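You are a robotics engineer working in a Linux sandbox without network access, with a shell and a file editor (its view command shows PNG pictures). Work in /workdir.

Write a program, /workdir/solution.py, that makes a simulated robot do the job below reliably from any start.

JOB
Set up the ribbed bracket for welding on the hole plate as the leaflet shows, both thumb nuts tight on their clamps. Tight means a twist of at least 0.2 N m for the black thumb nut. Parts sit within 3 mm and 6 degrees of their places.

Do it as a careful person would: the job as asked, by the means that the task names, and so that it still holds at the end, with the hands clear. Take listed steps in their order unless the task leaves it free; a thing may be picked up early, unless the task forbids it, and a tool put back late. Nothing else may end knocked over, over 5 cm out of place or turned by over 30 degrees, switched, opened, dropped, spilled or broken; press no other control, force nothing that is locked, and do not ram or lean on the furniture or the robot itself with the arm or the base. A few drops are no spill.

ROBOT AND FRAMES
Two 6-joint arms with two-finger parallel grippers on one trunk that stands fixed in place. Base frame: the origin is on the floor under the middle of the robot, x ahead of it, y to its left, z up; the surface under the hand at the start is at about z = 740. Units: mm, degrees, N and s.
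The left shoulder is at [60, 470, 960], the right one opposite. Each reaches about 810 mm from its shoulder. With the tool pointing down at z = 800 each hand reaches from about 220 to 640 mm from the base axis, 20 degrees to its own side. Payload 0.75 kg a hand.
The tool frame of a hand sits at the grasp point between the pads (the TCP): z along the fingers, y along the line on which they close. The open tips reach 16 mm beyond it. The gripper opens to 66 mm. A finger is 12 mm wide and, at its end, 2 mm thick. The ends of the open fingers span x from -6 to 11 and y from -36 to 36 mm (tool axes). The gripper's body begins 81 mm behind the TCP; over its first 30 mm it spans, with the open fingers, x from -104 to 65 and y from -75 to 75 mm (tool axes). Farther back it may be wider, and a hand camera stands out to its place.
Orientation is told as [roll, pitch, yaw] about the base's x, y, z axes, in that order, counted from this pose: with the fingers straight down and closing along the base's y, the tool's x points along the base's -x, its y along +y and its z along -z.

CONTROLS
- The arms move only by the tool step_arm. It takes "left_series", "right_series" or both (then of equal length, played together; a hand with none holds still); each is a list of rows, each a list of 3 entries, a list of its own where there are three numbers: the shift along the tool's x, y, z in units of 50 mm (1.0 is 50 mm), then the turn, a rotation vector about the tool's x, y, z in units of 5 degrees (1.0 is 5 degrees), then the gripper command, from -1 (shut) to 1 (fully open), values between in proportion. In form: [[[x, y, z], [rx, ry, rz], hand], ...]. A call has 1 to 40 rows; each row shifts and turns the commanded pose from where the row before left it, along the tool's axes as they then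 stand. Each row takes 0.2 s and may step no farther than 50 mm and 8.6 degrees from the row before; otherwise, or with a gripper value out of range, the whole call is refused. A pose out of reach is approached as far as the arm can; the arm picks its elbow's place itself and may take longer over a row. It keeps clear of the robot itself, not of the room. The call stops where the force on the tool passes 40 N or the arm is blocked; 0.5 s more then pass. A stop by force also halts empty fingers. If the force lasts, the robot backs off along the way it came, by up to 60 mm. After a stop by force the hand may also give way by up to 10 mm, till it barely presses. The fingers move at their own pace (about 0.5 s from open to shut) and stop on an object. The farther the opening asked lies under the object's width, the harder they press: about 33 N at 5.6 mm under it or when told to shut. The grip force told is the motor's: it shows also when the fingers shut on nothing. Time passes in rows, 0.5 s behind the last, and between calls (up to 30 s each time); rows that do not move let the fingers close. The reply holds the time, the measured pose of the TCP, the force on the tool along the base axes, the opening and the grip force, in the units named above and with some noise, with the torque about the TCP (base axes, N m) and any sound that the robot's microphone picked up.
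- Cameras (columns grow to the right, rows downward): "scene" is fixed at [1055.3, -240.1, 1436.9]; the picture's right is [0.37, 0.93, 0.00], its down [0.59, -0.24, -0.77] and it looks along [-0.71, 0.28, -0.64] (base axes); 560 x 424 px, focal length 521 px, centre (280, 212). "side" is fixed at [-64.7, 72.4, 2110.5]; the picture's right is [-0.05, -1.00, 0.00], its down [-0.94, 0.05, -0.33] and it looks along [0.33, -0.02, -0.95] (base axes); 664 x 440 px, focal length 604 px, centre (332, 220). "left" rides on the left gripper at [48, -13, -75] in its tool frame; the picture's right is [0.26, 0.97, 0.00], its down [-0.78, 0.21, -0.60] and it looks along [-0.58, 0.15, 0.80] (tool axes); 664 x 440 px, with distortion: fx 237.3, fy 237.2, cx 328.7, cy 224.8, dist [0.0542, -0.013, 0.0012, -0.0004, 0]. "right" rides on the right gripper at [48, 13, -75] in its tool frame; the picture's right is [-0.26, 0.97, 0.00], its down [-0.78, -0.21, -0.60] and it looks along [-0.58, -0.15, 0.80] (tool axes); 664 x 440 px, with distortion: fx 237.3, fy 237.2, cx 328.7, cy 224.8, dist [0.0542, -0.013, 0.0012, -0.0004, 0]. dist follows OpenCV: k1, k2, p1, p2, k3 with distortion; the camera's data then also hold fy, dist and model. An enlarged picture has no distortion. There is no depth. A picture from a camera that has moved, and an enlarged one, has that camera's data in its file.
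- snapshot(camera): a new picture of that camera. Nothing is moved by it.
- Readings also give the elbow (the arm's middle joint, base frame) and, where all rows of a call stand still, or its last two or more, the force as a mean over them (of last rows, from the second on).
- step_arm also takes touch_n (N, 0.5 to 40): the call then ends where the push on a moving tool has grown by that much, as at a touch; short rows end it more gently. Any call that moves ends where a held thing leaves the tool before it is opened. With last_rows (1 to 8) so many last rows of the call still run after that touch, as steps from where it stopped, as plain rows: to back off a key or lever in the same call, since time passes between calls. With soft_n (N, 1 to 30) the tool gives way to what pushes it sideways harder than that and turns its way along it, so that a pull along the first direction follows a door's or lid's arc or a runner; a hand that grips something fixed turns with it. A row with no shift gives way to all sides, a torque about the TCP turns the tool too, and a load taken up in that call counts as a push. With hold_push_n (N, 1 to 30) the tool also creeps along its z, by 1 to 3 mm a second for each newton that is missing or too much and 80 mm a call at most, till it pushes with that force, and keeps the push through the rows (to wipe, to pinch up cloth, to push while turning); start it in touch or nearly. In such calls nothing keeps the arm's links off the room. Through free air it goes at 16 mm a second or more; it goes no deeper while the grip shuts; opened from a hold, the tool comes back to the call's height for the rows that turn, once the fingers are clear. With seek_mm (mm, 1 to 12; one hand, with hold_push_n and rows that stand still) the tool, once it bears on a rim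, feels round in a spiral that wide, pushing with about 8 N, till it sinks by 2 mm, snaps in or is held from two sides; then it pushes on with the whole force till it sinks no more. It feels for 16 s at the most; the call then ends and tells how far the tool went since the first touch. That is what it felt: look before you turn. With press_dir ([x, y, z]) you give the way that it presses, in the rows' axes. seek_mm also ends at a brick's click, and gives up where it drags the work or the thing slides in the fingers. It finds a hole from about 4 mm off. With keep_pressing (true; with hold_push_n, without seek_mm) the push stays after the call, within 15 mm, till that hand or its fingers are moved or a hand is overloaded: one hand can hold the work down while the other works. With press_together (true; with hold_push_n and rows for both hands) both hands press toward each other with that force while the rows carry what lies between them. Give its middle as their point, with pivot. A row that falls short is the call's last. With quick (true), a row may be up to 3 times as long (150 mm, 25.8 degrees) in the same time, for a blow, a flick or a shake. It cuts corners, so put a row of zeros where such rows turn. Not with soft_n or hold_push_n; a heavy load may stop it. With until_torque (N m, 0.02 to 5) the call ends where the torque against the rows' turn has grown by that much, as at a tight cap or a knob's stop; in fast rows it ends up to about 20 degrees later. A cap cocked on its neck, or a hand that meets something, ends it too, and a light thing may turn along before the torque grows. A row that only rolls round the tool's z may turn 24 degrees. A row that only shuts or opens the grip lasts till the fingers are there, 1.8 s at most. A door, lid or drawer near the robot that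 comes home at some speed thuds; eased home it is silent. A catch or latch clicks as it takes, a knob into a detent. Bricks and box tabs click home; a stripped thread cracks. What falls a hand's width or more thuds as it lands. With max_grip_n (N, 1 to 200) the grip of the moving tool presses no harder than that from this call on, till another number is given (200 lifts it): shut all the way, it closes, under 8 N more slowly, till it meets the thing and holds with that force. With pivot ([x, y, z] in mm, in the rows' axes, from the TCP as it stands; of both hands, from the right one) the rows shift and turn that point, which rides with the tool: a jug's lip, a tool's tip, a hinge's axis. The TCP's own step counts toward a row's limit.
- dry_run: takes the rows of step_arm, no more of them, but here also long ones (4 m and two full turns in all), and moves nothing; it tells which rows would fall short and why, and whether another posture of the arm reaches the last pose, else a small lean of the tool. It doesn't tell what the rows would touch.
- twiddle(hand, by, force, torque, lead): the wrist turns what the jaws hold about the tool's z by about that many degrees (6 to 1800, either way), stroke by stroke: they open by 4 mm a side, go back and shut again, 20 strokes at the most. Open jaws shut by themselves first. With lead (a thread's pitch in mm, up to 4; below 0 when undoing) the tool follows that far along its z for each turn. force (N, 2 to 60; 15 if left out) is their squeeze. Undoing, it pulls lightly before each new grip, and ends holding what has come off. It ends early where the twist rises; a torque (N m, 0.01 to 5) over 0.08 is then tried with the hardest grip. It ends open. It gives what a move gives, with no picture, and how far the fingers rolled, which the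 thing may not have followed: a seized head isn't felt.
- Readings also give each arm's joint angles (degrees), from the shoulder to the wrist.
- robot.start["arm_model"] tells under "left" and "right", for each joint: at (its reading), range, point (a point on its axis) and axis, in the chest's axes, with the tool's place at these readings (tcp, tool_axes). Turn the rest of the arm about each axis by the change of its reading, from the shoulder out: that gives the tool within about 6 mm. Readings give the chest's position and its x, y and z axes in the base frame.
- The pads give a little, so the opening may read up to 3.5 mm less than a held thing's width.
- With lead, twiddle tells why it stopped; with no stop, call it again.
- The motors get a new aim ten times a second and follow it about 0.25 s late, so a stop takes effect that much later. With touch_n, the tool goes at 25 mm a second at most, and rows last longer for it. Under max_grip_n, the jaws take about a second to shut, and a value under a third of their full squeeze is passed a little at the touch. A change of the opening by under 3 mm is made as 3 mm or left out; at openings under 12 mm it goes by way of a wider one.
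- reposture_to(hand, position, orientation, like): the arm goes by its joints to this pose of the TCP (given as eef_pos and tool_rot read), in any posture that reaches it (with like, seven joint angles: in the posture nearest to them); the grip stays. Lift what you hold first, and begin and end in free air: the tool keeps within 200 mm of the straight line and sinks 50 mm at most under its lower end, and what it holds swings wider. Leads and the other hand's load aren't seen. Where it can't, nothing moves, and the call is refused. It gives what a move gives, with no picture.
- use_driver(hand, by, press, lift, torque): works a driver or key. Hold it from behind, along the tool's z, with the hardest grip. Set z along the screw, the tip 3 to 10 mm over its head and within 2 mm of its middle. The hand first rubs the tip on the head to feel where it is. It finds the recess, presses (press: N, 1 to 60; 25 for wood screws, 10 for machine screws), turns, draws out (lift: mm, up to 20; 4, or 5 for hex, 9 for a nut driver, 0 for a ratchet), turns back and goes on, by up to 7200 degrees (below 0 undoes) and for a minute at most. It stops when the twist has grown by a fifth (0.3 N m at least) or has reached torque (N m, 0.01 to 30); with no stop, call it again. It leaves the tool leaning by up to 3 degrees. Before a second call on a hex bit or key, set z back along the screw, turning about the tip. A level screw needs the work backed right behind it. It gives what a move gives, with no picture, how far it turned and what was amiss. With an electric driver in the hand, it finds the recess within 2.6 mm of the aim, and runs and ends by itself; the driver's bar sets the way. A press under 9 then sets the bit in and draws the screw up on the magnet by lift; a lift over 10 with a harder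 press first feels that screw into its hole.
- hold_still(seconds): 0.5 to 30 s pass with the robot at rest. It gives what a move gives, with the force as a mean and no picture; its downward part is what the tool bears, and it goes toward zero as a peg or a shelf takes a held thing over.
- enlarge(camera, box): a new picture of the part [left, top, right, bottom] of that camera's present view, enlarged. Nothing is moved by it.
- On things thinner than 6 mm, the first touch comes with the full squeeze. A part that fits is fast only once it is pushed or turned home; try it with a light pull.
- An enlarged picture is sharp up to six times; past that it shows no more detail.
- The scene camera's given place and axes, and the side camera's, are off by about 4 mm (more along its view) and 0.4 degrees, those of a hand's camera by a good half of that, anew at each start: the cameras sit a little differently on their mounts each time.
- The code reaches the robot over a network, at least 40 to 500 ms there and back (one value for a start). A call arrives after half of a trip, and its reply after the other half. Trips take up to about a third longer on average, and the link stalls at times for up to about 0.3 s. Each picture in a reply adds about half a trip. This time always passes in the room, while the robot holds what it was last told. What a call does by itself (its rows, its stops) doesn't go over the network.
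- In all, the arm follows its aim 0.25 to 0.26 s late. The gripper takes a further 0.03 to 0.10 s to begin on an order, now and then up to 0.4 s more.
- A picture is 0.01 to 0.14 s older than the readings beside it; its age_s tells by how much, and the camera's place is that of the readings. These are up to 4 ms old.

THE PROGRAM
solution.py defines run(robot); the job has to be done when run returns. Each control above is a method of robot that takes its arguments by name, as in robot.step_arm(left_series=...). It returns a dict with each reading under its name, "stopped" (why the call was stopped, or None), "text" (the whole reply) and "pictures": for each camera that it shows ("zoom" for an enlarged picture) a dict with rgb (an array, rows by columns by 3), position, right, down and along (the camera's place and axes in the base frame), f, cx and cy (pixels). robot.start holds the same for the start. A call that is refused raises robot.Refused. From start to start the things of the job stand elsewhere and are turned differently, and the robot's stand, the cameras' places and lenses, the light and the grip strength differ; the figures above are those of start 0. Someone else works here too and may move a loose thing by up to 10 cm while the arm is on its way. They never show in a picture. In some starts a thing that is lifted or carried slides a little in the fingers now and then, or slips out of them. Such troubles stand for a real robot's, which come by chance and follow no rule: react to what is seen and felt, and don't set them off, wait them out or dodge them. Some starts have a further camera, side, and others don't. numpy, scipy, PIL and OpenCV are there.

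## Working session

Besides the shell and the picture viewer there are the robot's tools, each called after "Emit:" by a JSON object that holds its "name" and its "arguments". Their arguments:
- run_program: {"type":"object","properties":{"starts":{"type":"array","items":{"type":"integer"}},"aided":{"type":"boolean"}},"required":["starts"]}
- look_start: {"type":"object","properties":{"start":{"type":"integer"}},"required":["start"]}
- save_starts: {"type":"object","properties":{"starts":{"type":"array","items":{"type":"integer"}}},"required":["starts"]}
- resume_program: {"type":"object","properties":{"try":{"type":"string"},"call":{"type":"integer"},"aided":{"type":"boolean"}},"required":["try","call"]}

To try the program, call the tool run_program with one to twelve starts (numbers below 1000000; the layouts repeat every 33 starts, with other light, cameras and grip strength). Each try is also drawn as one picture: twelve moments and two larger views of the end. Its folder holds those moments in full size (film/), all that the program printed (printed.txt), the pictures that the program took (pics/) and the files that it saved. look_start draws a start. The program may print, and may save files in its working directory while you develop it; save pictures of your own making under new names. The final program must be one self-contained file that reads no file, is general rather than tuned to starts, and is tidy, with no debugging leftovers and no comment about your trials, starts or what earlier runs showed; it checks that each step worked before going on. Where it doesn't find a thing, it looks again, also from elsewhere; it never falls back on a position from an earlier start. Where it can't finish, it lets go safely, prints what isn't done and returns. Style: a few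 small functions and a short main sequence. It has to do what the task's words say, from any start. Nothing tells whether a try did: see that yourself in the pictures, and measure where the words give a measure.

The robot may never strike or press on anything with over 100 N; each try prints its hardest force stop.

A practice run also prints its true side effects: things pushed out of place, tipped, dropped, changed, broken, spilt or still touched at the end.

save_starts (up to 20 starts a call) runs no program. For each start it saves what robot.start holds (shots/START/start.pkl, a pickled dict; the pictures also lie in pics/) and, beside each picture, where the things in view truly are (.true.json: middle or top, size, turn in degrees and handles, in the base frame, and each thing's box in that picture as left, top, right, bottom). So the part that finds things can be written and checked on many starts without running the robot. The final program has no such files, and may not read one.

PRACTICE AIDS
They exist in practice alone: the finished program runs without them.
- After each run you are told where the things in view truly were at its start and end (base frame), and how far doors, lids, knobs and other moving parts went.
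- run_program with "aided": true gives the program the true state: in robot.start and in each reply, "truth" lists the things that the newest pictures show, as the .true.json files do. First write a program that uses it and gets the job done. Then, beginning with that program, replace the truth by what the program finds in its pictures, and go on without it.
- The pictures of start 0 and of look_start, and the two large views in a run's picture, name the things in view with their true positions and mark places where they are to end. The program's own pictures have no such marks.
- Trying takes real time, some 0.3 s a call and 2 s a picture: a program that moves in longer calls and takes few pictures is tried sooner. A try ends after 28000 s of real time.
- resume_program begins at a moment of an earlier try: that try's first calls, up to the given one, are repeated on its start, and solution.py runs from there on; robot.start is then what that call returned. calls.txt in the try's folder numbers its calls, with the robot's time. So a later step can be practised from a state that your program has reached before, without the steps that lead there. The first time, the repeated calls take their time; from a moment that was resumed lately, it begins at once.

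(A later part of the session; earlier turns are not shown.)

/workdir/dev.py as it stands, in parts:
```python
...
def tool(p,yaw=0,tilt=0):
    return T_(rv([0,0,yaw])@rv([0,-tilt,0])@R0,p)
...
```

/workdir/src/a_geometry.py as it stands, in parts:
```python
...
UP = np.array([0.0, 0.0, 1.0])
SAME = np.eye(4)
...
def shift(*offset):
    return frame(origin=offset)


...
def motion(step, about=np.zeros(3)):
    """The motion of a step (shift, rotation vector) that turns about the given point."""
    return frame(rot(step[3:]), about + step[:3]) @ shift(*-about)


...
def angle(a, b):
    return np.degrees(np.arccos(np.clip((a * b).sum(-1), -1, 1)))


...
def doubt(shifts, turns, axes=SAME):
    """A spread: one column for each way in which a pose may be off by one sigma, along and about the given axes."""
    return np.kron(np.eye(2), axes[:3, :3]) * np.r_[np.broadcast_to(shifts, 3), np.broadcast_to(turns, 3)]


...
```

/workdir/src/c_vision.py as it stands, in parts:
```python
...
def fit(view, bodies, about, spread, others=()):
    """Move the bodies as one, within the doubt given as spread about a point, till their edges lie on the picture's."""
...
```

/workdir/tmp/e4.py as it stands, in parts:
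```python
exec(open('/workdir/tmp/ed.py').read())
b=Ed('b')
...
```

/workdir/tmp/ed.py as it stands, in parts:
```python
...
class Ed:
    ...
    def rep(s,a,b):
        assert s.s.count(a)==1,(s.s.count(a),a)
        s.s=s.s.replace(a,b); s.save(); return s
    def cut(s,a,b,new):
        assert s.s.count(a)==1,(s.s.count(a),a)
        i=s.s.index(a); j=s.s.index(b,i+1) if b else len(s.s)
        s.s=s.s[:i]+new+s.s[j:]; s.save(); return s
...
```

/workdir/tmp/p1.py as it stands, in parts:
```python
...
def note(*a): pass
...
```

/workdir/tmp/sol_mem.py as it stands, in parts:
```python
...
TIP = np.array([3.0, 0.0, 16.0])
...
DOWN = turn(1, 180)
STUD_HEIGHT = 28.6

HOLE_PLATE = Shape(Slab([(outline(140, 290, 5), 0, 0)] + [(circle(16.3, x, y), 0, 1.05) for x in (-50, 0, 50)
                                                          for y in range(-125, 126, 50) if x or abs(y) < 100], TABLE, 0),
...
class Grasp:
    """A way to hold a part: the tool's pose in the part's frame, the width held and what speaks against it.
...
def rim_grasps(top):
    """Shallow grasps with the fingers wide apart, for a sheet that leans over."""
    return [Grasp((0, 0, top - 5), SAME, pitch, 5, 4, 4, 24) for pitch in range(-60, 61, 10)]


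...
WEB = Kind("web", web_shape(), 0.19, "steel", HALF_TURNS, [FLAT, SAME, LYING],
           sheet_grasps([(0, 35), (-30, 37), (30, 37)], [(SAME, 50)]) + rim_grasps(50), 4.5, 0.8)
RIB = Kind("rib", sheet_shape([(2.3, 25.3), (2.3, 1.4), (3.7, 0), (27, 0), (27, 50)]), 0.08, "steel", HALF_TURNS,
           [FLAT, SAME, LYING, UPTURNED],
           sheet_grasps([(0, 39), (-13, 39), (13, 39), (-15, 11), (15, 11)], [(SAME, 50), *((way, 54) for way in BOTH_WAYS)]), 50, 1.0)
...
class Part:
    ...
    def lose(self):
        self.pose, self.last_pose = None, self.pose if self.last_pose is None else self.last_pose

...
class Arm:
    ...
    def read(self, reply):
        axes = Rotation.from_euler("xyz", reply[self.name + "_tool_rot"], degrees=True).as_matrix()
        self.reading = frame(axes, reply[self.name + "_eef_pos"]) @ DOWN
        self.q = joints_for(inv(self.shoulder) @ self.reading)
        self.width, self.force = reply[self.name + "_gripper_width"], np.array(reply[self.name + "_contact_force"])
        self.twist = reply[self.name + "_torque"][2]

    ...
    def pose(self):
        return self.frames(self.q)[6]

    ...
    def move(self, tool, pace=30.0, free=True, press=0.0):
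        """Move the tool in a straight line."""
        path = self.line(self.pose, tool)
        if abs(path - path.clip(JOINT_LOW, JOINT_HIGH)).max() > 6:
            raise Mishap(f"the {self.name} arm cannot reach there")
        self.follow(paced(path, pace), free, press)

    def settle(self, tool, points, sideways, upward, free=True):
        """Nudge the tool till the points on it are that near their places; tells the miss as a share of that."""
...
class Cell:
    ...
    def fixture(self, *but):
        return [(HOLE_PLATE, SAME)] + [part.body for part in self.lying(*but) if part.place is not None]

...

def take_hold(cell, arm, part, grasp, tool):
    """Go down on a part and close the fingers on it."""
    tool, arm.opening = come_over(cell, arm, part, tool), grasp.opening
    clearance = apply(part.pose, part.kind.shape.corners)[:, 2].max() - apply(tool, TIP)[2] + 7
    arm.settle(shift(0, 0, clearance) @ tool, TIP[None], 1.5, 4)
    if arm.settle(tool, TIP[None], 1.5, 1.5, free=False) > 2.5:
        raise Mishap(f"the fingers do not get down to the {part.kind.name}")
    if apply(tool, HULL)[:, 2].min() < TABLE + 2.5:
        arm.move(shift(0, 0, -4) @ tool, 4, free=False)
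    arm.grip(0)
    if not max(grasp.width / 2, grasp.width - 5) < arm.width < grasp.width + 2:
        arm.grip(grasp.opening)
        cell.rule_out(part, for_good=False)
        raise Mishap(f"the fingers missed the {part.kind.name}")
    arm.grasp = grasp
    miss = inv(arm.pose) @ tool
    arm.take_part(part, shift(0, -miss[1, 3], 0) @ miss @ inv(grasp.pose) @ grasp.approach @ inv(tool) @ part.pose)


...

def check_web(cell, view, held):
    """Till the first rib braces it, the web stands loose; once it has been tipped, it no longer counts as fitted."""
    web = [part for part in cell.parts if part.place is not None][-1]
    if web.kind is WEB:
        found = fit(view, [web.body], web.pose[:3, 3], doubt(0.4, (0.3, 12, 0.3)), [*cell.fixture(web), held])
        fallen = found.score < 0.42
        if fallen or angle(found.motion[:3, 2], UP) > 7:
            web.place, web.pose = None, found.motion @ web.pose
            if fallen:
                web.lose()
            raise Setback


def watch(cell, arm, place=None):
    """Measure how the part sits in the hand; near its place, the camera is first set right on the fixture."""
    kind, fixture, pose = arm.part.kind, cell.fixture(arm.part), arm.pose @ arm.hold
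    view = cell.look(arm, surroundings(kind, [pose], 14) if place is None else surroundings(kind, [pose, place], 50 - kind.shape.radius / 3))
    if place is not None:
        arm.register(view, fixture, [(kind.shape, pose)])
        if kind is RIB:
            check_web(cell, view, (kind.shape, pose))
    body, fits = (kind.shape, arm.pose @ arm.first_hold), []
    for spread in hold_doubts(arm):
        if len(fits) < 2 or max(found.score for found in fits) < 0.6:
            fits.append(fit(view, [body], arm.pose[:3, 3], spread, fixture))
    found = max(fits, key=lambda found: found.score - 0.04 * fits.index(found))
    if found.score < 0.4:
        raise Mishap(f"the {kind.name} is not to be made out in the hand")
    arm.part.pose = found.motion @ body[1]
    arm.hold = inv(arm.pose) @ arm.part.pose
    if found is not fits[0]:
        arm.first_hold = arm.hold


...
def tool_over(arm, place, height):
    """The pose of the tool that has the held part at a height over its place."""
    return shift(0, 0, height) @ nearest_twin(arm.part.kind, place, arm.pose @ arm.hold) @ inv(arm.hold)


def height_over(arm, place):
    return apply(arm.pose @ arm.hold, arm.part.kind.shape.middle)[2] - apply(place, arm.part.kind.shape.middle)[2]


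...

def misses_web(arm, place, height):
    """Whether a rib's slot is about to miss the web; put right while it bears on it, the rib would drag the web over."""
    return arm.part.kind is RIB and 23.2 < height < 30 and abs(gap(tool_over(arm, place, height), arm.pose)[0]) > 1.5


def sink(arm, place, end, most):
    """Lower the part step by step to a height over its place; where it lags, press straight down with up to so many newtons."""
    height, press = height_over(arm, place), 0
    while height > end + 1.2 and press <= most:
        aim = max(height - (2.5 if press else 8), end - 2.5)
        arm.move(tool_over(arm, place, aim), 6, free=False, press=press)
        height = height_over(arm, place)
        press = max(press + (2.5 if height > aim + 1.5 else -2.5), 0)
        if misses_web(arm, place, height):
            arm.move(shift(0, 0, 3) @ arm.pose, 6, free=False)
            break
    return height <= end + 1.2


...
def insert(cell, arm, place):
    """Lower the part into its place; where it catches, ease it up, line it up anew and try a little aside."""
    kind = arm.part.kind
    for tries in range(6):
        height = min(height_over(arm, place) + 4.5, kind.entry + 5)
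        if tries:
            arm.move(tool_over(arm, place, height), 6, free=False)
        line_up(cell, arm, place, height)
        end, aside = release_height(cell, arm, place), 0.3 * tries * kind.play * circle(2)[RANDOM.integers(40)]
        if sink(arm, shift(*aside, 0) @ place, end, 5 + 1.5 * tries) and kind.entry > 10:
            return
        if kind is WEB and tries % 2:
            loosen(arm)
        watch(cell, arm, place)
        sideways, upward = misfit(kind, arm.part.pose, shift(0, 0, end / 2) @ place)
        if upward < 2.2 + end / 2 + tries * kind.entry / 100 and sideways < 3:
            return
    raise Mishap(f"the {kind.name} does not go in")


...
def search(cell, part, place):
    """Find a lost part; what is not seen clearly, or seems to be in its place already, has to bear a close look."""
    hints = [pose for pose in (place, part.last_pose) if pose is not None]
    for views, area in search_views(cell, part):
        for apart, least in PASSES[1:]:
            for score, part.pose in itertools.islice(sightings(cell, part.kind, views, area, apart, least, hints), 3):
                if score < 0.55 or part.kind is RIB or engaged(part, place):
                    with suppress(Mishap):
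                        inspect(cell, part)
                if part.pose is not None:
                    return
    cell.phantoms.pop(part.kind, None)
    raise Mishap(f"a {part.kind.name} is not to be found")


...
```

View /workdir/tmp/m.png

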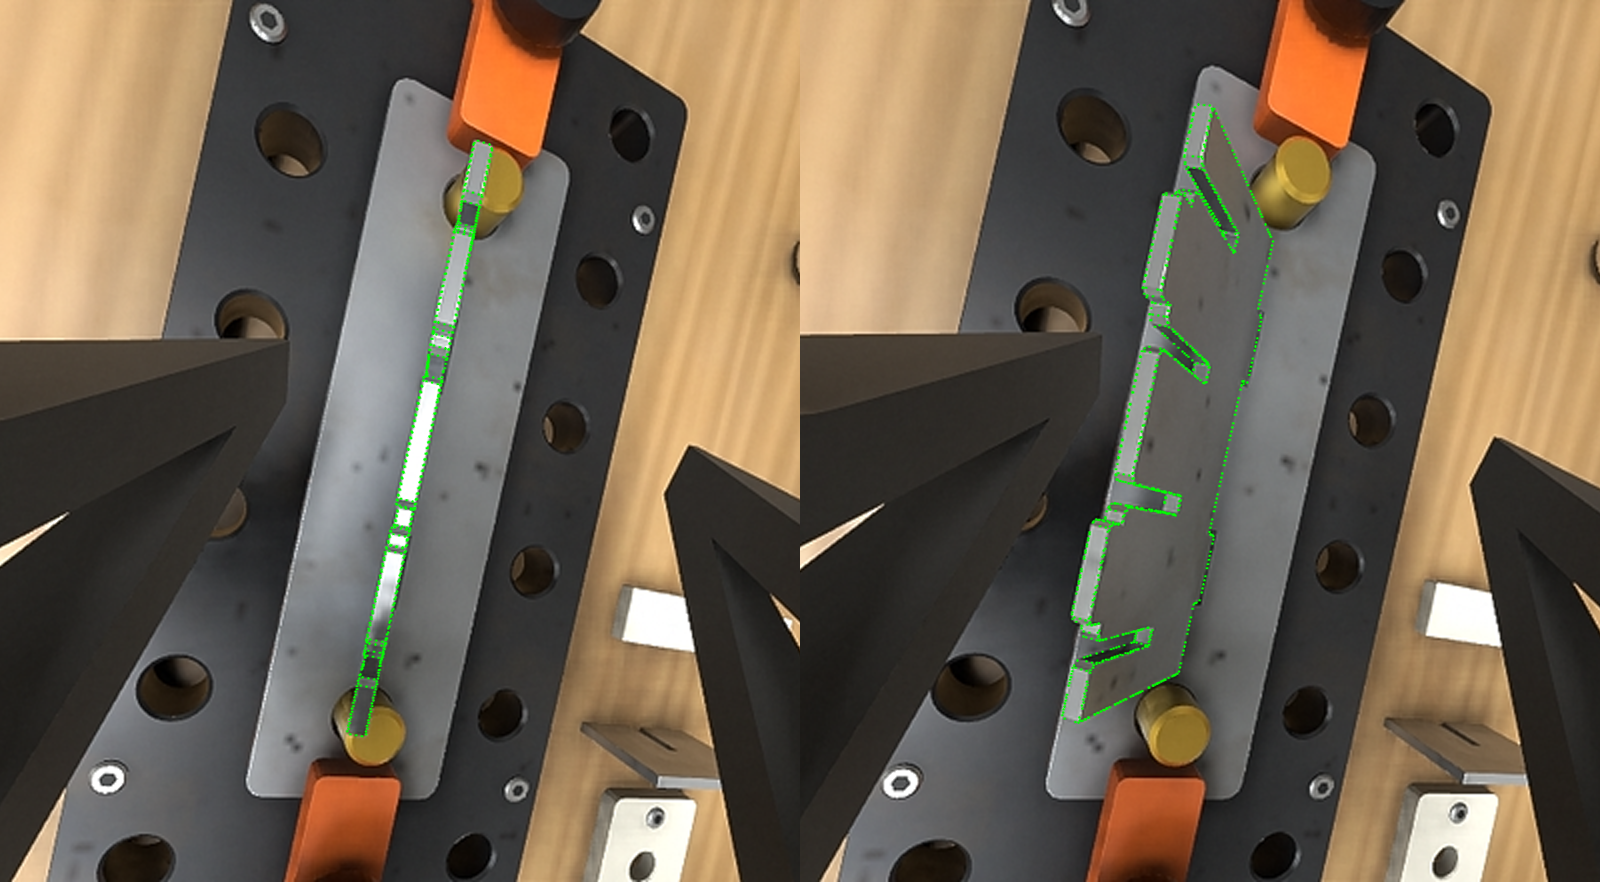

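```bash
cd /workdir && python3 - <<'E'
exec(open('/workdir/tmp/ed.py').read())
e=Ed('h')
e.cut('def misses_web(','def sink(','''def drift(arm, place):
    """How far the held part is to the side of its place."""
    return ((arm.pose @ arm.hold)[:3, 3] - place[:3, 3]) * [1, 1, 0]


def straddle(arm, place):
    """Lower the first rib till its slot has taken the web, and tell whether it has.

    Bearing on the loose web, the rib would drag it over: so its drift is made up for on the way, and the last steps are short.
    """
    aim, lead = np.inf, np.zeros(3)
    for _ in range(9):
        height, centred = height_over(arm, place), (abs(drift(arm, place)[:2]) < (1, 1.4)).all()
        note("straddle", aim, height, drift(arm, place), lead)  #D
        if height < SLOT_DEPTH - 1.8:
            return True
        if aim < SLOT_DEPTH - 4 or height < SLOT_DEPTH + 1 and not centred:
            break
        aim = min(aim - 2, SLOT_DEPTH - 3) if centred and height < SLOT_DEPTH + 6 else max(height - 8, SLOT_DEPTH + 3)
        arm.move(shift(*lead) @ tool_over(arm, place, aim), 6, free=False)
        lead -= drift(arm, place) / 2
    arm.move(shift(0, 0, 3) @ arm.pose, 6, free=False)
    return False


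''')
e.rep('''        if misses_web(arm, place, height):
            arm.move(shift(0, 0, 3) @ arm.pose, 6, free=False)
            break
''','')
e.rep('''        if sink(arm, shift(*aside, 0) @ place, end, 5 + 1.5 * tries) and kind.entry > 10:
''','''        entered = not is_first_rib(cell, arm.part) or straddle(arm, shift(*aside, 0) @ place)
        if entered and sink(arm, shift(*aside, 0) @ place, end, 5 + 1.5 * tries) and kind.entry > 10:
''')
e.cut('def check_web(','def watch(','''def is_first_rib(cell, part):
    return part.kind is RIB and not any(other.kind is RIB and other.place is not None for other in cell.parts)


def check_web(cell, view, held):
    """Till the first rib braces it, the web stands loose; once it has been tipped, it no longer counts as fitted."""
    web = next(part for part in cell.parts if part.kind is WEB)
    found = fit(view, [web.body], web.pose[:3, 3], doubt(0.4, (0.3, 12, 0.3)), [*cell.fixture(web), held])
    fallen = found.score < 0.42
    if fallen or angle(found.motion[:3, 2], UP) > 7:
        web.place, web.pose = None, found.motion @ web.pose
        if fallen:
            web.lose()
        raise Setback


''')
e.rep('''        if kind is RIB:
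            check_web''','''        if is_first_rib(cell, arm.part):
            check_web''')
e.rep('''def take_hold(cell, arm, part, grasp, tool):''','''def way_up(grasp, tool):
    """The way by which the fingers come, for each mm of height: upright, but along a sheet that they take by its faces."""
    along = UP - tool[:3, 1] * tool[2, 1] * (grasp.width < 5)
    return along / along[2]


def take_hold(cell, arm, part, grasp, tool):''')
e.rep('arm.settle(shift(0, 0, clearance) @ tool, TIP[None], 1.5, 4)','arm.settle(shift(*clearance * way_up(grasp, tool)) @ tool, TIP[None], 1.5, 4)')
e.rep('''    hints = [pose for pose in (place, part.last_pose) if pose is not None]
''','''    hints = [pose for pose in (place, part.last_pose) if pose is not None]
    if part.kind is WEB:
        hints += [place @ motion(np.r_[0, 0, 0, lean, 0, 0], np.array([0, -2 * np.sign(lean), 0])) for lean in range(-44, 45, 4)]
''')
e.rep('''    cell.phantoms.pop(part.kind, None)
''','''    cell.phantoms.pop(part.kind, None)
    part.failures += 2
''')
b=Ed('b')
b.rep('''    return [Grasp((0, 0, top - 5), SAME, pitch, 5, 4, 4, 24) for pitch in range(-60, 61, 10)]''',
'''    return [Grasp((0, 0, top - 5), SAME, pitch, 5, 4, 4 + abs(roll) / 10, 24, roll) for pitch in range(-60, 61, 10) for roll in (-22, 0, 22)]''')
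b.rep('''STUD_HEIGHT = 28.6
''','''STUD_HEIGHT = 28.6
SLOT_DEPTH = 25.0  # of the web and the ribs, which cross slot in slot
''')
E
grep -n "def motion" -A8 src/a_geometry.py; cat tmp/p1.py | head -40
python3 build.py final && python3 tmp/fake.py
```

```text
61:def motion(step, about=np.zeros(3)):
62-    """The motion of a step (shift, rotation vector) that turns about the given point."""
63-    return frame(rot(step[3:]), about + step[:3]) @ shift(*-about)
64-
65-
66-def gap(start, end):
67-    """The step (shift, rotation vector) that leads from one pose to another."""
68-    return np.r_[end[:3, 3] - start[:3, 3], rotvec(end[:3, :3] @ start[:3, :3].T)]
69-
exec(open('/workdir/tmp/sv.py').read())
import time
def note(*a): pass
def truecell(s):
    O,T=things(s)
    class R: start=pickle.load(open(f'/workdir/shots/{s}/start.pkl','rb'))
    cell=Cell(R)
    for a in cell.arms: a.base=shift(*-O)
    free=list(cell.parts)
    for k,c,yaw,tilt in T:
        p=[p for p in free if p.kind is k][0]; free.remove(p)
        R_=turn(2,yaw)@turn(1,tilt)
        if k.shape.radius>70 and tilt>1 and R_[1,0]*(c[1]+310)<0: R_=turn(2,yaw)@turn(1,-tilt)
        mid=(k.shape.corners.min(0)+k.shape.corners.max(0))/2
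        p.pose=shift(*c)@R_@shift(*-mid)
    return cell
if __name__=='__main__':
  for s in map(int,sys.argv[1:]):
    cell=truecell(s); out=[]
    for kind,places in LEAFLET:
        for place in places:
            part=min((p for p in cell.parts if p.kind is kind and p.place is None),key=lambda p:p.middle[1])
            t=time.process_time(); leg,tool=plan_pick(cell,part,place,cell.arms); t=time.process_time()-t
            out.append(f"{kind.name.split()[-1 if 'plate' not in kind.name else 0]} {leg.cost:.1f}"+(f" {leg.arm.name[0]} {angle(tool[:3,2],-UP):.0f}>{angle(leg.end[:3,2],-UP):.0f}"+('' if leg.then=='fit' else ' '+leg.then.upper()) if np.isfinite(leg.cost) else '')+(f' {t:.0f}s' if t>2 else ''))
            part.pose=part.place=place
    print(s,things(s)[0][:2],' | '.join(out))
2211 lines
undefined set()
unused {'run'} {'__init__'}
```

```bash
cd /workdir; export OMP_NUM_THREADS=1; (timeout 200 python3 tmp/mock2.py 15 > tmp/m15.txt 2>&1 &) ; TIP=1 timeout 200 python3 tmp/mock2.py 15 > tmp/m15t.txt 2>&1; sleep 3; tail -25 tmp/m15.txt; echo ------; tail -40 tmp/m15t.txt
```

```text
373 plan web 1.5 ('left', 'fit', array([ 0.,  0., 35.]), 4, 25, 25)
383 leg web 1.0 fit
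400 plan rib 1.3 ('left', 'fit', array([13.,  0., 39.]), 4, 20, 20)
420 leg rib 0.3 fit
445 plan rib 2.0 ('left', 'fit', array([13.,  0., 39.]), 4, 20, 20)
455 leg rib 0.7 fit
478 plan rib 5.5 ('left', 'fit', array([13.,  0., 39.]), 4, 30, 30)
489 leg rib 3.0 fit
513 plan rib 3.4 ('left', 'fit', array([-13.,   0.,  39.]), 4, 25, 25)
532 leg rib 1.7 fit
555 plan top plate 2.8 ('right', 'fit', array([0., 0., 3.]), 56, 30, 30)
575 leg top plate 2.0 fit
590 plan weld boss 0.9 ('right', 'fit', array([0., 0., 8.]), 22, 20, 20)
599 MISHAP the weld boss lies another way round 
601 plan weld boss 20.1 ('right', 'set down', array([0., 0., 6.]), 22, 45, 45)
612 leg weld boss 18.3 set down
624 plan weld boss 4.2 ('right', 'fit', array([ 0. ,  0. , 11.5]), 22, 50, 40)
640 leg weld boss 1.3 fit
660 plan weld boss 1.4 ('left', 'fit', array([0., 0., 8.]), 22, 25, 25)
669 MISHAP the weld boss lies another way round 
671 plan weld boss 21.4 ('left', 'set down', array([0., 0., 6.]), 22, 45, 45)
681 leg weld boss 19.4 set down
695 plan weld boss 4.8 ('left', 'fit', array([0., 0., 8.]), 22, 33, 60)
708 leg weld boss 3.8 fit
START 15 sim time 734 cpu 29 left []
------
299 leg thumb nut 20.7 set down
317 plan thumb nut 20.4 ('right', 'set down', array([0., 0., 8.]), 27.4, 40, 50)
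331 leg thumb nut 19.4 set down
345 plan thumb nut 4.5 ('left', 'fit', array([ 0.,  0., 11.]), 27.4, 45, 45)
362 leg thumb nut 2.6 fit
373 plan web 1.5 ('left', 'fit', array([ 0.,  0., 35.]), 4, 25, 25)
383 leg web 1.0 fit
400 plan rib 1.3 ('left', 'fit', array([13.,  0., 39.]), 4, 20, 20)
420 leg rib 0.3 fit
tipping
426 SETBACK 
446 plan web 8.2 ('left', 'fit', array([ 0.,  0., 45.]), 4, 30, 30)
456 leg web 1.0 fit
469 plan rib 0.9 ('left', 'fit', array([13.,  0., 39.]), 4, 15, 15)
479 leg rib 0.3 fit
falling
491 SETBACK 
519 plan rib 0.9 ('left', 'fit', array([13.,  0., 39.]), 4, 15, 15)
529 leg rib 0.3 fit
560 plan rib 2.0 ('left', 'fit', array([13.,  0., 39.]), 4, 20, 20)
570 leg rib 0.7 fit
594 plan rib 5.5 ('left', 'fit', array([13.,  0., 39.]), 4, 30, 30)
604 leg rib 3.0 fit
628 plan rib 3.4 ('left', 'fit', array([-13.,   0.,  39.]), 4, 25, 25)
647 leg rib 1.7 fit
670 plan top plate 2.8 ('right', 'fit', array([0., 0., 3.]), 56, 30, 30)
691 leg top plate 2.0 fit
705 plan weld boss 0.9 ('right', 'fit', array([0., 0., 8.]), 22, 20, 20)
714 MISHAP the weld boss lies another way round 
716 plan weld boss 19.5 ('right', 'set down', array([0., 0., 6.]), 22, 45, 45)
728 leg weld boss 18.5 set down
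741 plan weld boss 4.2 ('left', 'fit', array([0., 0., 8.]), 22, 40, 50)
758 leg weld boss 2.6 fit
775 plan weld boss 1.4 ('left', 'fit', array([0., 0., 8.]), 22, 25, 25)
782 MISHAP the weld boss lies another way round 
784 plan weld boss 21.4 ('left', 'set down', array([0., 0., 6.]), 22, 45, 45)
794 leg weld boss 19.5 set down
808 plan weld boss 5.0 ('left', 'fit', array([0., 0., 8.]), 22, 38, 55)
821 leg weld boss 3.2 fit
START 15 sim time 847 cpu 33 left []
```

```bash
cd /workdir; cat src/h_job.py
```

```text
# ---------------------------------------------------------------- picking up

def surroundings(kind, poses, margin):
    """Points around a part in each of the poses, for a picture to take in."""
    corners = np.vstack([apply(pose, kind.shape.corners) for pose in poses])
    return np.vstack([corners + (x, y, 0) for x, y in outline(2 * margin, 2 * margin)])


def check_way_round(view, part, score, others):
    """Make sure which way round a part lies, by its telltale edges; those out of sight count by the score of the whole."""
    kind, poses, scores = part.kind, part.pose @ [SAME, *FLIPS[part.kind]], []
    for pose in poses:
        found = fit(view, [(TELLTALES[kind], pose)], part.middle, doubt(0.3, 0.3), [(kind.shape, pose), *others])
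        in_sight = kind in (CLAMP, RIB) or found.count > 40 and pose[2, 2] < 0.7
        scores.append(found.score if in_sight else 0.55 * score)
    note("telltale", kind.name, *scores)  #D
    if np.argmax(scores):
        part.pose = poses[np.argmax(scores)]
        raise Mishap(f"the {kind.name} lies another way round")


def look_closely(cell, arm, part):
    """How a lying part has to be moved to where the hand's camera sees it; a part that is not there is lost."""
    kind, others = part.kind, cell.bodies(part)
    view = cell.look(arm, surroundings(kind, [part.pose], 22))
    for sideways in (3, 9):
        found = fit(view, [part.body], part.middle, resting_doubt(kind, part.pose, sideways) + doubt((0, 0, 2), 0), others)
        note("close", kind.name, found, view, [part.body], others)  #D
        if found.score > 0.48 and found.count > 40:
            part.pose, part.last_pose = found.motion @ part.pose, None
            if kind in FLIPS and (kind is not RIB or abs(unit(view.pose[:3, 3] - part.middle) @ part.pose[:3, 1]) > 0.4):
                check_way_round(view, part, found.score, others)
            return found.motion
    cell.rule_out(part, for_good=found.score < 0.38)
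    raise Mishap(f"the {kind.name} is not where it was seen")


def come_over(cell, arm, part, tool):
    """Bring the open hand over a pose at a part and look; tells where that pose is, as the camera sees the part."""
    arm.opening = OPEN
    cell.travel(arm, shift(0, 0, HOVER) @ tool, polite=part is arm.other.part)
    for _ in range(3):
        before, tool = tool, look_closely(cell, arm, part) @ tool
        if norm(gap(before, tool)) < 7:
            break
        arm.move(shift(0, 0, HOVER) @ tool)
    if not np.isfinite(tool_costs(arm, tool[None], 0, None)[0]):
        raise Mishap(f"the {part.kind.name} has to be taken in another way")
    return tool


def way_up(grasp, tool):
    """The way by which the fingers come, for each mm of height: upright, but along a sheet that they take by its faces."""
    along = UP - tool[:3, 1] * tool[2, 1] * (grasp.width < 5)
    return along / along[2]


def take_hold(cell, arm, part, grasp, tool):
    """Go down on a part and close the fingers on it."""
    tool, arm.opening = come_over(cell, arm, part, tool), grasp.opening
    clearance = apply(part.pose, part.kind.shape.corners)[:, 2].max() - apply(tool, TIP)[2] + 7
    arm.settle(shift(*clearance * way_up(grasp, tool)) @ tool, TIP[None], 1.5, 4)
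    if arm.settle(tool, TIP[None], 1.5, 1.5, free=False) > 2.5:
        raise Mishap(f"the fingers do not get down to the {part.kind.name}")
    if apply(tool, HULL)[:, 2].min() < TABLE + 2.5:
        arm.move(shift(0, 0, -4) @ tool, 4, free=False)
    arm.grip(0)
    note("gripped", arm.name, arm.width, grasp.width, gap(tool, arm.pose))  #D
    if not max(grasp.width / 2, grasp.width - 5) < arm.width < grasp.width + 2:
        arm.grip(grasp.opening)
        cell.rule_out(part, for_good=False)
        raise Mishap(f"the fingers missed the {part.kind.name}")
    arm.grasp = grasp
    miss = inv(arm.pose) @ tool
    arm.take_part(part, shift(0, -miss[1, 3], 0) @ miss @ inv(grasp.pose) @ grasp.approach @ inv(tool) @ part.pose)


def hold_doubts(arm):
    """Doubts on how a part sits in the hand: as it was taken, slid down or swung between the pads, or anyhow."""
    closing = arm.pose[:3, 1]
    level = unit(np.cross(closing, UP))
    axes = frame(np.c_[level, closing, np.cross(level, closing)])
    return doubt((1, 0.6, 1), (0.5, 1.5, 0.6), axes), doubt((1.5, 0.6, 5), (0.6, 6, 0.8), axes), doubt((7, 1, 7), (3, 15, 3), axes)


def is_first_rib(cell, part):
    return part.kind is RIB and not any(other.kind is RIB and other.place is not None for other in cell.parts)


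def check_web(cell, view, held):
    """Till the first rib braces it, the web stands loose; once it has been tipped, it no longer counts as fitted."""
    web = next(part for part in cell.parts if part.kind is WEB)
    found = fit(view, [web.body], web.pose[:3, 3], doubt(0.4, (0.3, 12, 0.3)), [*cell.fixture(web), held])
    fallen = found.score < 0.42
    if fallen or angle(found.motion[:3, 2], UP) > 7:
        web.place, web.pose = None, found.motion @ web.pose
        if fallen:
            web.lose()
        raise Setback


def watch(cell, arm, place=None):
    """Measure how the part sits in the hand; near its place, the camera is first set right on the fixture."""
    kind, fixture, pose = arm.part.kind, cell.fixture(arm.part), arm.pose @ arm.hold
    view = cell.look(arm, surroundings(kind, [pose], 14) if place is None else surroundings(kind, [pose, place], 50 - kind.shape.radius / 3))
    if place is not None:
        arm.register(view, fixture, [(kind.shape, pose)])
        if is_first_rib(cell, arm.part):
            check_web(cell, view, (kind.shape, pose))
    body, fits = (kind.shape, arm.pose @ arm.first_hold), []
    for spread in hold_doubts(arm):
        if len(fits) < 2 or max(found.score for found in fits) < 0.6:
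            fits.append(fit(view, [body], arm.pose[:3, 3], spread, fixture))
            note("held", kind.name, fits[-1], view, [body], fixture)  #D
    found = max(fits, key=lambda found: found.score - 0.04 * fits.index(found))
    if found.score < 0.4:
        raise Mishap(f"the {kind.name} is not to be made out in the hand")
    arm.part.pose = found.motion @ body[1]
    arm.hold = inv(arm.pose) @ arm.part.pose
    if found is not fits[0]:
        arm.first_hold = arm.hold


def let_go(arm):
    """Leave the held part where it is."""
    arm.forget_part()
    arm.relax()
    arm.grip(arm.grasp.opening)


def withdraw(arm):
    arm.move(shift(0, 0, HOVER) @ arm.pose, 15, free=False)


def lift(cell, arm):
    """Take the weight of the part in the hand, from the table or from the other hand."""
    if arm.part is arm.other.part:
        arm.load = arm.part.kind.mass
        arm.relax()
        let_go(arm.other)
        withdraw(arm.other)
        cell.park(arm.other)
    else:
        start, arm.load = arm.pose, arm.part.kind.mass
        arm.move(shift(0, 0, 35) @ start, 10, free=False)
    watch(cell, arm)


def tow(cell, part, arm, tool, hole, pull):
    """Pull a part along, with the shut fingertips pressed into a hole of it; then it has to be looked for again."""
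    note("tow", part.kind.name, arm.name, hole, pull, round(angle(tool[:3, 2], -UP)))  #D
    hole = apply(inv(part.pose), hole)
    tool = come_over(cell, arm, part, tool)
    arm.grip(0)
    arm.settle(shift(0, 0, 7) @ tool, TIP[None], 1, 2.5)
    arm.lead(paced(arm.line(arm.pose, shift(0, 0, -3) @ tool), 4), press=3)
    start = aim = arm.pose
    note("probe", gap(tool, arm.pose))  #D
    with suppress(Halt):
        for most in (norm(pull), 25, 15):
            missing = (pull - gap(start, arm.pose)[:3]) * [1, 1, 0]
            before, aim = aim, shift(*missing * min(1, most / norm(missing))) @ aim
            arm.lead(paced(arm.line(before, aim), 5), press=3 + 22 * part.kind.mass)
            note("towed", gap(start, arm.pose))  #D
        arm.relax()
    part.pose = towed(part.kind, part.pose, apply(part.pose, hole), gap(start, arm.pose)[:3] * [1, 1, 0])
    withdraw(arm)
    cell.rise(arm)
    part.lose()


# ---------------------------------------------------------------- putting down and fitting

def tool_over(arm, place, height):
    """The pose of the tool that has the held part at a height over its place."""
    return shift(0, 0, height) @ nearest_twin(arm.part.kind, place, arm.pose @ arm.hold) @ inv(arm.hold)


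def height_over(arm, place):
    return apply(arm.pose @ arm.hold, arm.part.kind.shape.middle)[2] - apply(place, arm.part.kind.shape.middle)[2]


def line_up(cell, arm, place, height):
    """Hold the part at a height right over its place, as the camera sees it."""
    kind = arm.part.kind
    for _ in range(2):
        watch(cell, arm, place)
        arm.settle(tool_over(arm, place, height), apply(arm.hold, kind.shape.corners), kind.play, 2.5, free=height > kind.entry + 2)


def release_height(cell, arm, place):
    """How far over its place the part has to be let go for the fingertips to stay clear."""
    skins = gripper_skin(np.array([arm.grasp.width, arm.grasp.opening]))[:, SKIN[:, 2] > 0]
    tips = apply(tool_over(arm, place, 0), skins.reshape(-1, 3))
    return float(np.clip((cell.relief(arm.part).height(tips, 1) + 0.5 - tips[:, 2]).max(), 0, arm.part.kind.drop))


def drift(arm, place):
    """How far the held part is to the side of its place."""
    return ((arm.pose @ arm.hold)[:3, 3] - place[:3, 3]) * [1, 1, 0]


def straddle(arm, place):
    """Lower the first rib till its slot has taken the web, and tell whether it has.

    Bearing on the loose web, the rib would drag it over: so its drift is made up for on the way, and the last steps are short.
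    """
    aim, lead = np.inf, np.zeros(3)
    for _ in range(9):
        height, centred = height_over(arm, place), (abs(drift(arm, place)[:2]) < (1, 1.4)).all()
        note("straddle", aim, height, drift(arm, place), lead)  #D
        if height < SLOT_DEPTH - 1.8:
            return True
        if aim < SLOT_DEPTH - 4 or height < SLOT_DEPTH + 1 and not centred:
            break
        aim = min(aim - 2, SLOT_DEPTH - 3) if centred and height < SLOT_DEPTH + 6 else max(height - 8, SLOT_DEPTH + 3)
        arm.move(shift(*lead) @ tool_over(arm, place, aim), 6, free=False)
        lead -= drift(arm, place) / 2
    arm.move(shift(0, 0, 3) @ arm.pose, 6, free=False)
    return False


def sink(arm, place, end, most):
    """Lower the part step by step to a height over its place; where it lags, press straight down with up to so many newtons."""
    height, press = height_over(arm, place), 0
    while height > end + 1.2 and press <= most:
        aim = max(height - (2.5 if press else 8), end - 2.5)
        arm.move(tool_over(arm, place, aim), 6, free=False, press=press)
        height = height_over(arm, place)
        note("sink", arm.part.kind.name, end, aim, height, press, gap(tool_over(arm, place, height), arm.pose))  #D
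        press = max(press + (2.5 if height > aim + 1.5 else -2.5), 0)
    return height <= end + 1.2


def loosen(arm):
    """Open the fingers a little for a moment, so that a part that has wedged can settle by its own weight."""
    arm.load = 0.0
    arm.relax()
    arm.grip(arm.width + 6)
    arm.grip(0)
    arm.load = arm.part.kind.mass


def insert(cell, arm, place):
    """Lower the part into its place; where it catches, ease it up, line it up anew and try a little aside."""
    kind = arm.part.kind
    for tries in range(6):
        height = min(height_over(arm, place) + 4.5, kind.entry + 5)
        if tries:
            arm.move(tool_over(arm, place, height), 6, free=False)
        line_up(cell, arm, place, height)
        end, aside = release_height(cell, arm, place), 0.3 * tries * kind.play * circle(2)[RANDOM.integers(40)]
        entered = not is_first_rib(cell, arm.part) or straddle(arm, shift(*aside, 0) @ place)
        if entered and sink(arm, shift(*aside, 0) @ place, end, 5 + 1.5 * tries) and kind.entry > 10:
            return
        if kind is WEB and tries % 2:
            loosen(arm)
        watch(cell, arm, place)
        sideways, upward = misfit(kind, arm.part.pose, shift(0, 0, end / 2) @ place)
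        note("inserted", kind.name, sideways, upward, end)  #D
        if upward < 2.2 + end / 2 + tries * kind.entry / 100 and sideways < 3:
            return
    raise Mishap(f"the {kind.name} does not go in")


def look_at_place(cell, arm, part, place):
    """Measure how a part that has been let go sits at its place; if it is not there, it is lost."""
    kind, others = part.kind, cell.fixture(part)
    view = cell.look(arm, surroundings(kind, [place], 50 - kind.shape.radius / 3))
    twin = nearest_twin(kind, place, part.pose)
    arm.register(view, others, [(kind.shape, twin)])
    yaw = 0.01 if spins_freely(kind, place) else 1
    snug, loose = doubt((0.6, 0.6, 1.5), (0.4, 0.4, yaw)), doubt((1, 1, 2), (1.5, 1.5, 2 * yaw))
    options = [(twin, snug), (twin, loose)] + [(part.pose, loose)] * (not sits(part, place))
    fits = [(fit(view, [(kind.shape, pose)], apply(pose, kind.shape.middle), spread, others), pose) for pose, spread in options]
    found, pose = max(fits, key=lambda pair: pair[0].score + 0.12 * (pair[0].spread is snug and kind is not NUT))
    note("confirm", kind.name, found, view, [(kind.shape, pose)], others)  #D
    part.pose = found.motion @ pose
    note("confirmed", kind.name, np.array(misfit(kind, part.pose, place)), truth(kind))  #D
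    if found.score < 0.4:
        part.lose()
        raise Mishap(f"the {kind.name} is not to be seen in its place")


def seat(cell, arm, place):
    """Get the held part from over its place into it, let go and check; a part that is well in is not pulled out again."""
    part = arm.part
    try:
        insert(cell, arm, place)
    except Mishap as mishap:
        note("CAUGHT", mishap)  #D
        if not arm.part or height_over(arm, place) > max(part.kind.entry - 6, 1.2):
            raise
    let_go(arm)
    withdraw(arm)
    arm.grip(OPEN)
    look_at_place(cell, arm, part, place)
    if not sits(part, place):
        raise Mishap(f"the {part.kind.name} does not sit in its place")


def set_down(cell, arm, tool):
    if norm(gap(arm.pose, tool)[[0, 1, 3, 4, 5]]) > 1:
        cell.travel(arm, shift(0, 0, 25) @ tool)
    arm.move(shift(0, 0, -8) @ tool, 5, free=False)
    let_go(arm)
    withdraw(arm)


# ---------------------------------------------------------------- the thumb nuts

SEATED_TWIST = 0.14  # N m; more than this stays on the wrist when the pads, at their hardest, have slipped on a nut


def resists(twists, times):
    """Whether the nut has withstood so many turns running; one or two may be the wrist's own friction."""
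    return min(twists[-times:]) > SEATED_TWIST


def stroke_of(cell, arm, place):
    """The longest clockwise turn about the stud through the tool's pose: poses 5 degrees apart, and the present one's index."""
    tools, middle = place @ turn(2, np.arange(300, -301, -5)) @ inv(place) @ tool_over(arm, place, 0), 60
    costs, elbow = tool_costs(arm, tools, arm.grasp.opening, cell.relief(arm.part)), arm.solve(tools)[:, 2]
    barred = np.flatnonzero(np.r_[True, (costs > min(costs[middle], 8) + 3) | (elbow < min(elbow[middle] - 4, 42)), True]) - 1
    first, last = barred[barred < middle].max() + 1, barred[barred > middle].min()
    if last - first < 6:
        raise Mishap("the hand has no room to turn the thumb nut")
    return tools[first:last], middle - first


def wind(arm, tools, pieces, twists):
    """Turn the held nut through the poses, piece by piece, and add the twists felt; it ends early when the nut is seated."""
    with suppress(Halt):
        for piece in np.array_split(tools, min(pieces, len(tools))):
            path = paced(np.vstack([arm.q, arm.solve(piece)]), 30)
            arm.lead(path, press=1.5)
            by_lag = (path[-1, 5] - arm.q[5]) / GIVE[5] / -arm.pose[2, 2]
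            twists.append((by_lag + arm.twist) / 2)
            note("wind", twists[-1], arm.twist, arm.width, gap(piece[-1], arm.pose))  #D
            if resists(twists, 4):
                break


def swing_back(arm, part, tools):
    """Take the open fingers back round the nut through the poses, and grip it anew."""
    path = paced(np.vstack([arm.q, arm.solve(tools)]), 30)
    stirred = arm.stirred(path)
    try:
        arm.lead(path)
        arm.learn(path[-1], stirred)
    except Halt:
        arm.follow(paced(path[norm(path - arm.q, axis=1).argmin() - len(path) - 1:], 10))
    arm.settle(tools[-1], TIP[None], 3, 2.5)
    arm.grip(0)
    arm.take_part(part, inv(arm.pose) @ part.pose)


def screw(cell, arm, place, degrees):
    """Turn the held nut down its stud stroke by stroke, by so many degrees or till it is tight; then let go."""
    part, (stroke, at), twists = arm.part, stroke_of(cell, arm, place), [0]
    height, arm.load = min(height_over(arm, place), NUT.entry), 0.0
    arm.move(shift(0, 0, height - 5) @ stroke[at], 4, free=False)
    note("nut", height_over(arm, place), len(stroke), at, gap(shift(0, 0, height) @ stroke[at], arm.pose))  #D
    while True:
        near = height < 2.2 or resists(twists, 1)
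        wind(arm, shift(0, 0, height - 1) @ stroke[at:], max(2, len(stroke) // 8) if near else 1, twists)
        degrees, at, reached = degrees - 5 * (len(stroke) - at), 0, norm(stroke[:, :3, 1] - arm.pose[:3, 1], axis=1).argmin()
        let_go(arm)
        look_at_place(cell, arm, part, shift(0, 0, height) @ place)
        height = part.pose[2, 3] - place[2, 3]
        note("stroke", height, degrees, np.array(twists[-3:]))  #D
        if height < -3:
            part.pose = part.pose @ FLIPS[NUT][0]
        if not engaged(part, place):
            raise Mishap("the thumb nut is not properly on its stud")
        part.tight = resists(twists, 4) and height < 2
        if part.tight or degrees <= 0:
            break
        if resists(twists, 7):
            raise Mishap("the thumb nut sticks on its stud")
        swing_back(arm, part, shift(0, 0, height) @ stroke[reached::-1])
    withdraw(arm)
    arm.in_step = False


# ---------------------------------------------------------------- the job

SEARCH_ORDER = (WEB, RIB, FOOT, TOP, COPPER, CLAMP, PIN, NUT, BOSS)
MOST_FAILURES = 9


def survey(cell):
    """Look over the whole table for all the parts."""
    views = [view for arm in cell.arms for view in survey_views(cell, arm)]
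    for (apart, least), kind in itertools.product(PASSES, SEARCH_ORDER):
        lost = [part for part in cell.parts if part.kind is kind and part.pose is None]
        for part, (_, pose) in zip(lost, sightings(cell, kind, views, TABLE_AREA, apart, least)):
            part.pose = pose
    note("found", [(p.kind.name, None if p.pose is None else p.middle.round().tolist()) for p in cell.parts if p.place is None])  #D


def free_arm_near(cell, spot):
    arm = min(cell.arms, key=lambda arm: arm.stretch(spot))
    arm.opening = OPEN
    return arm


def inspect(cell, part):
    """Look closely at a part from some open side; at a sheet from its face, or in the rack from above."""
    arm, relief, side = free_arm_near(cell, part.middle), cell.relief(part), np.r_[circle(1.2)[RANDOM.integers(40)], 0]
    if part.kind in (WEB, RIB):
        side = part.pose[:3, 1] * [0.8, 0.8, 0] * (not in_rack(part.kind, part.pose))

    def dislike(rays, q):
        sight = part.middle - rays[:, None] * np.arange(20, 100, 10)[:, None]
        askew = np.minimum(angle(rays, unit(side - UP)), angle(rays, unit(-side - UP)))
        return askew / 8 + 4 * (relief.height(sight) > sight[..., 2]).any(1)
    if cell.go_and_look(arm, part.middle[None], np.array([150, 200, 260]) + part.kind.shape.radius, dislike):
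        look_closely(cell, arm, part)


def search_views(cell, part):
    """Views of the area around where a lost part was last, and then of the whole table."""
    views = []
    if part.last_pose is not None:
        spot = apply(part.last_pose, part.kind.shape.middle) * [1, 1, 0]
        arm, area = free_arm_near(cell, spot), np.c_[outline(300, 300, 0, *spot[:2]), np.zeros(4)]
        ways = (0, 0, -1), (0.5, 0, -1), (0, -0.5 * arm.side, -1)
        views += filter(None, (cell.go_and_look(arm, area, (320, 390, 460), looking_along(way)) for way in ways))
        yield views, area[[2, 0], :2].clip(*TABLE_AREA)
    yield views + [view for arm in cell.arms for view in survey_views(cell, arm)], TABLE_AREA


def search(cell, part, place):
    """Find a lost part; what is not seen clearly, or seems to be in its place already, has to bear a close look."""
    hints = [pose for pose in (place, part.last_pose) if pose is not None]
    if part.kind is WEB:
        hints += [place @ motion(np.r_[0, 0, 0, lean, 0, 0], np.array([0, -2 * np.sign(lean), 0])) for lean in range(-44, 45, 4)]
    for views, area in search_views(cell, part):
        for apart, least in PASSES[1:]:
            for score, part.pose in itertools.islice(sightings(cell, part.kind, views, area, apart, least, hints), 3):
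                if score < 0.55 or part.kind is RIB or engaged(part, place):
                    with suppress(Mishap):
                        inspect(cell, part)
                if part.pose is not None:
                    return
    cell.phantoms.pop(part.kind, None)
    part.failures += 2
    raise Mishap(f"a {part.kind.name} is not to be found")


def pick_up(cell, part, place, arms, side=0):
    """Take a part with one of the arms; one that is on its mate already is worked home from there."""
    leg, tool = plan_pick(cell, part, place, arms, side)
    note("plan", part.kind.name, leg.cost, leg.arm and (leg.arm.name, leg.then, leg.grasp.point, leg.grasp.width, round(angle(tool[:3, 2], -UP)), round(angle(leg.end[:3, 2], -UP))))  #D
    if not leg.arm:
        if not engaged(part, place):
            cell.rule_out(part)
        raise Mishap(f"no hand can take the {part.kind.name}")
    take_hold(cell, leg.arm, part, leg.grasp, tool)
    if part.kind is NUT and engaged(part, place):
        screw(cell, leg.arm, place, 3000)
    elif engaged(part, place) and part.failures % 4:
        leg.arm.load = part.kind.mass
        seat(cell, leg.arm, place)
    else:
        lift(cell, leg.arm)


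def carry_on(cell, arm, place):
    """Take the held part one leg further on its way to its place."""
    part, leg = arm.part, plan_carry(cell, arm, place)
    note("leg", part.kind.name, leg.cost, leg.then)  #D
    if not leg.arm:
        raise Mishap(f"the {part.kind.name} cannot be brought to its place")
    if leg.then == "set down":
        set_down(cell, arm, leg.end)
    elif leg.then == "hand over":
        cell.travel(arm, leg.end)
        watch(cell, arm)
        pick_up(cell, part, place, [arm.other], side=-np.sign(inv(arm.hold)[0, 3]))
    else:
        cell.travel(arm, shift(0, 0, part.kind.entry + 14) @ leg.end)
        if part.kind is NUT:
            line_up(cell, arm, place, NUT.entry + 5)
            screw(cell, arm, place, 200)
        else:
            seat(cell, arm, place)


def straight_down(cell, arm):
    """The pose of the tool that leaves the held part as low as it gets where it is."""
    corners = apply(arm.pose @ arm.hold, arm.part.kind.shape.corners)
    points = np.vstack([corners, apply(arm.pose, gripper_skin(arm.grasp.opening))])
    return shift(0, 0, (cell.relief(arm.part).height(points, 2) - points[:, 2]).max() + 3) @ arm.pose


def recover(cell, give_up_hold):
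    """After a mishap, get both hands clear of things; a part that is given up goes on a free spot, or else straight down."""
    for arm in sorted(cell.arms, key=lambda arm: arm.load):
        with suppress(Mishap):
            if arm.part and not arm.load:
                let_go(arm)
            cell.rise(arm)
            if arm.part and give_up_hold:
                leg = plan_carry(cell, arm, None)
                set_down(cell, arm, leg.end if leg.arm else straight_down(cell, arm))


def has_arrived(cell, part, place):
    if place is None:
        return not hemmed_in(cell, part)
    return part.tight if part.kind is NUT else sits(part, place)


def bring(cell, part, place):
    """Get a part into its place, or with no place out into the open, whatever happens on the way."""
    trouble = "it takes too many steps"
    for _ in range(30):
        holder = next((arm for arm in cell.arms if arm.part is part), None)
        part.ground()
        try:
            if holder:
                carry_on(cell, holder, place)
            elif part.pose is None:
                search(cell, part, place)
            elif has_arrived(cell, part, place):
                return
            elif not engaged(part, place) and (plan := plan_tow(cell, part)):
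                tow(cell, part, *plan)
            else:
                pick_up(cell, part, place, cell.arms)
        except Mishap as mishap:
            note("MISHAP", mishap, truth(part.kind))  #D
            part.failures, trouble = part.failures + 1, mishap
            if part.failures > MOST_FAILURES:
                break
            recover(cell, give_up_hold=part.failures % (6 if part.kind.name in RACK_SLOTS else 2) == 0)
    raise Mishap(f"a {part.kind.name} could not be fitted: {trouble}")


def install(cell, kind, place):
    """Fit a part of the kind in the place, taking the parts from right to left as the places are."""
    spare = [part for part in cell.parts if part.kind is kind and part.place is None]
    part = min(spare, key=lambda part: np.inf if part.pose is None else part.middle[1])
    bring(cell, part, place)
    part.place, part.pose = place, part.pose if kind is CLAMP else nearest_twin(kind, place, part.pose)


def prepare(cell):
    """Learn the arms, find all parts, and fetch the small ones that the bracket would hem in."""
    wake_up(cell)
    for arm in cell.arms:
        calibrate(cell, arm)
    survey(cell)
    for part in cell.lying():
        if part.kind in (CLAMP, NUT, BOSS):
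            bring(cell, part, None)


def vacant(cell, kind, places):
    """The places of a step that are yet to be filled; the ribs begin where an arm reaches best, and so is steadiest."""
    places = [place for place in places if not any(part.place is place for part in cell.parts)]
    return sorted(places, key=lambda place: min(arm.stretch(place[:3, 3]) for arm in cell.arms)) if kind is RIB else places


def build(cell):
    """Fit the parts in the leaflet's order; after a setback, go back to the part that was upset."""
    for _ in range(4):
        with suppress(Setback):
            for kind, places in LEAFLET:
                for place in vacant(cell, kind, places):
                    install(cell, kind, place)
            return
        note("SETBACK", truth(WEB))  #D
        recover(cell, give_up_hold=True)
    raise Mishap("the web does not stay upright")


def run(robot):
    cell = Cell(robot)
    try:
        prepare(cell)
        build(cell)
    except Mishap as mishap:
        print(f"Stopped, as {mishap}. Not fitted:", ", ".join(part.kind.name for part in cell.parts if part.place is None))
        note("GAVE UP", mishap)  #D
        recover(cell, give_up_hold=True)
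    for arm in cell.arms:
        with suppress(Mishap):
            if arm.part:
                set_down(cell, arm, straight_down(cell, arm))
            cell.park(arm)
```

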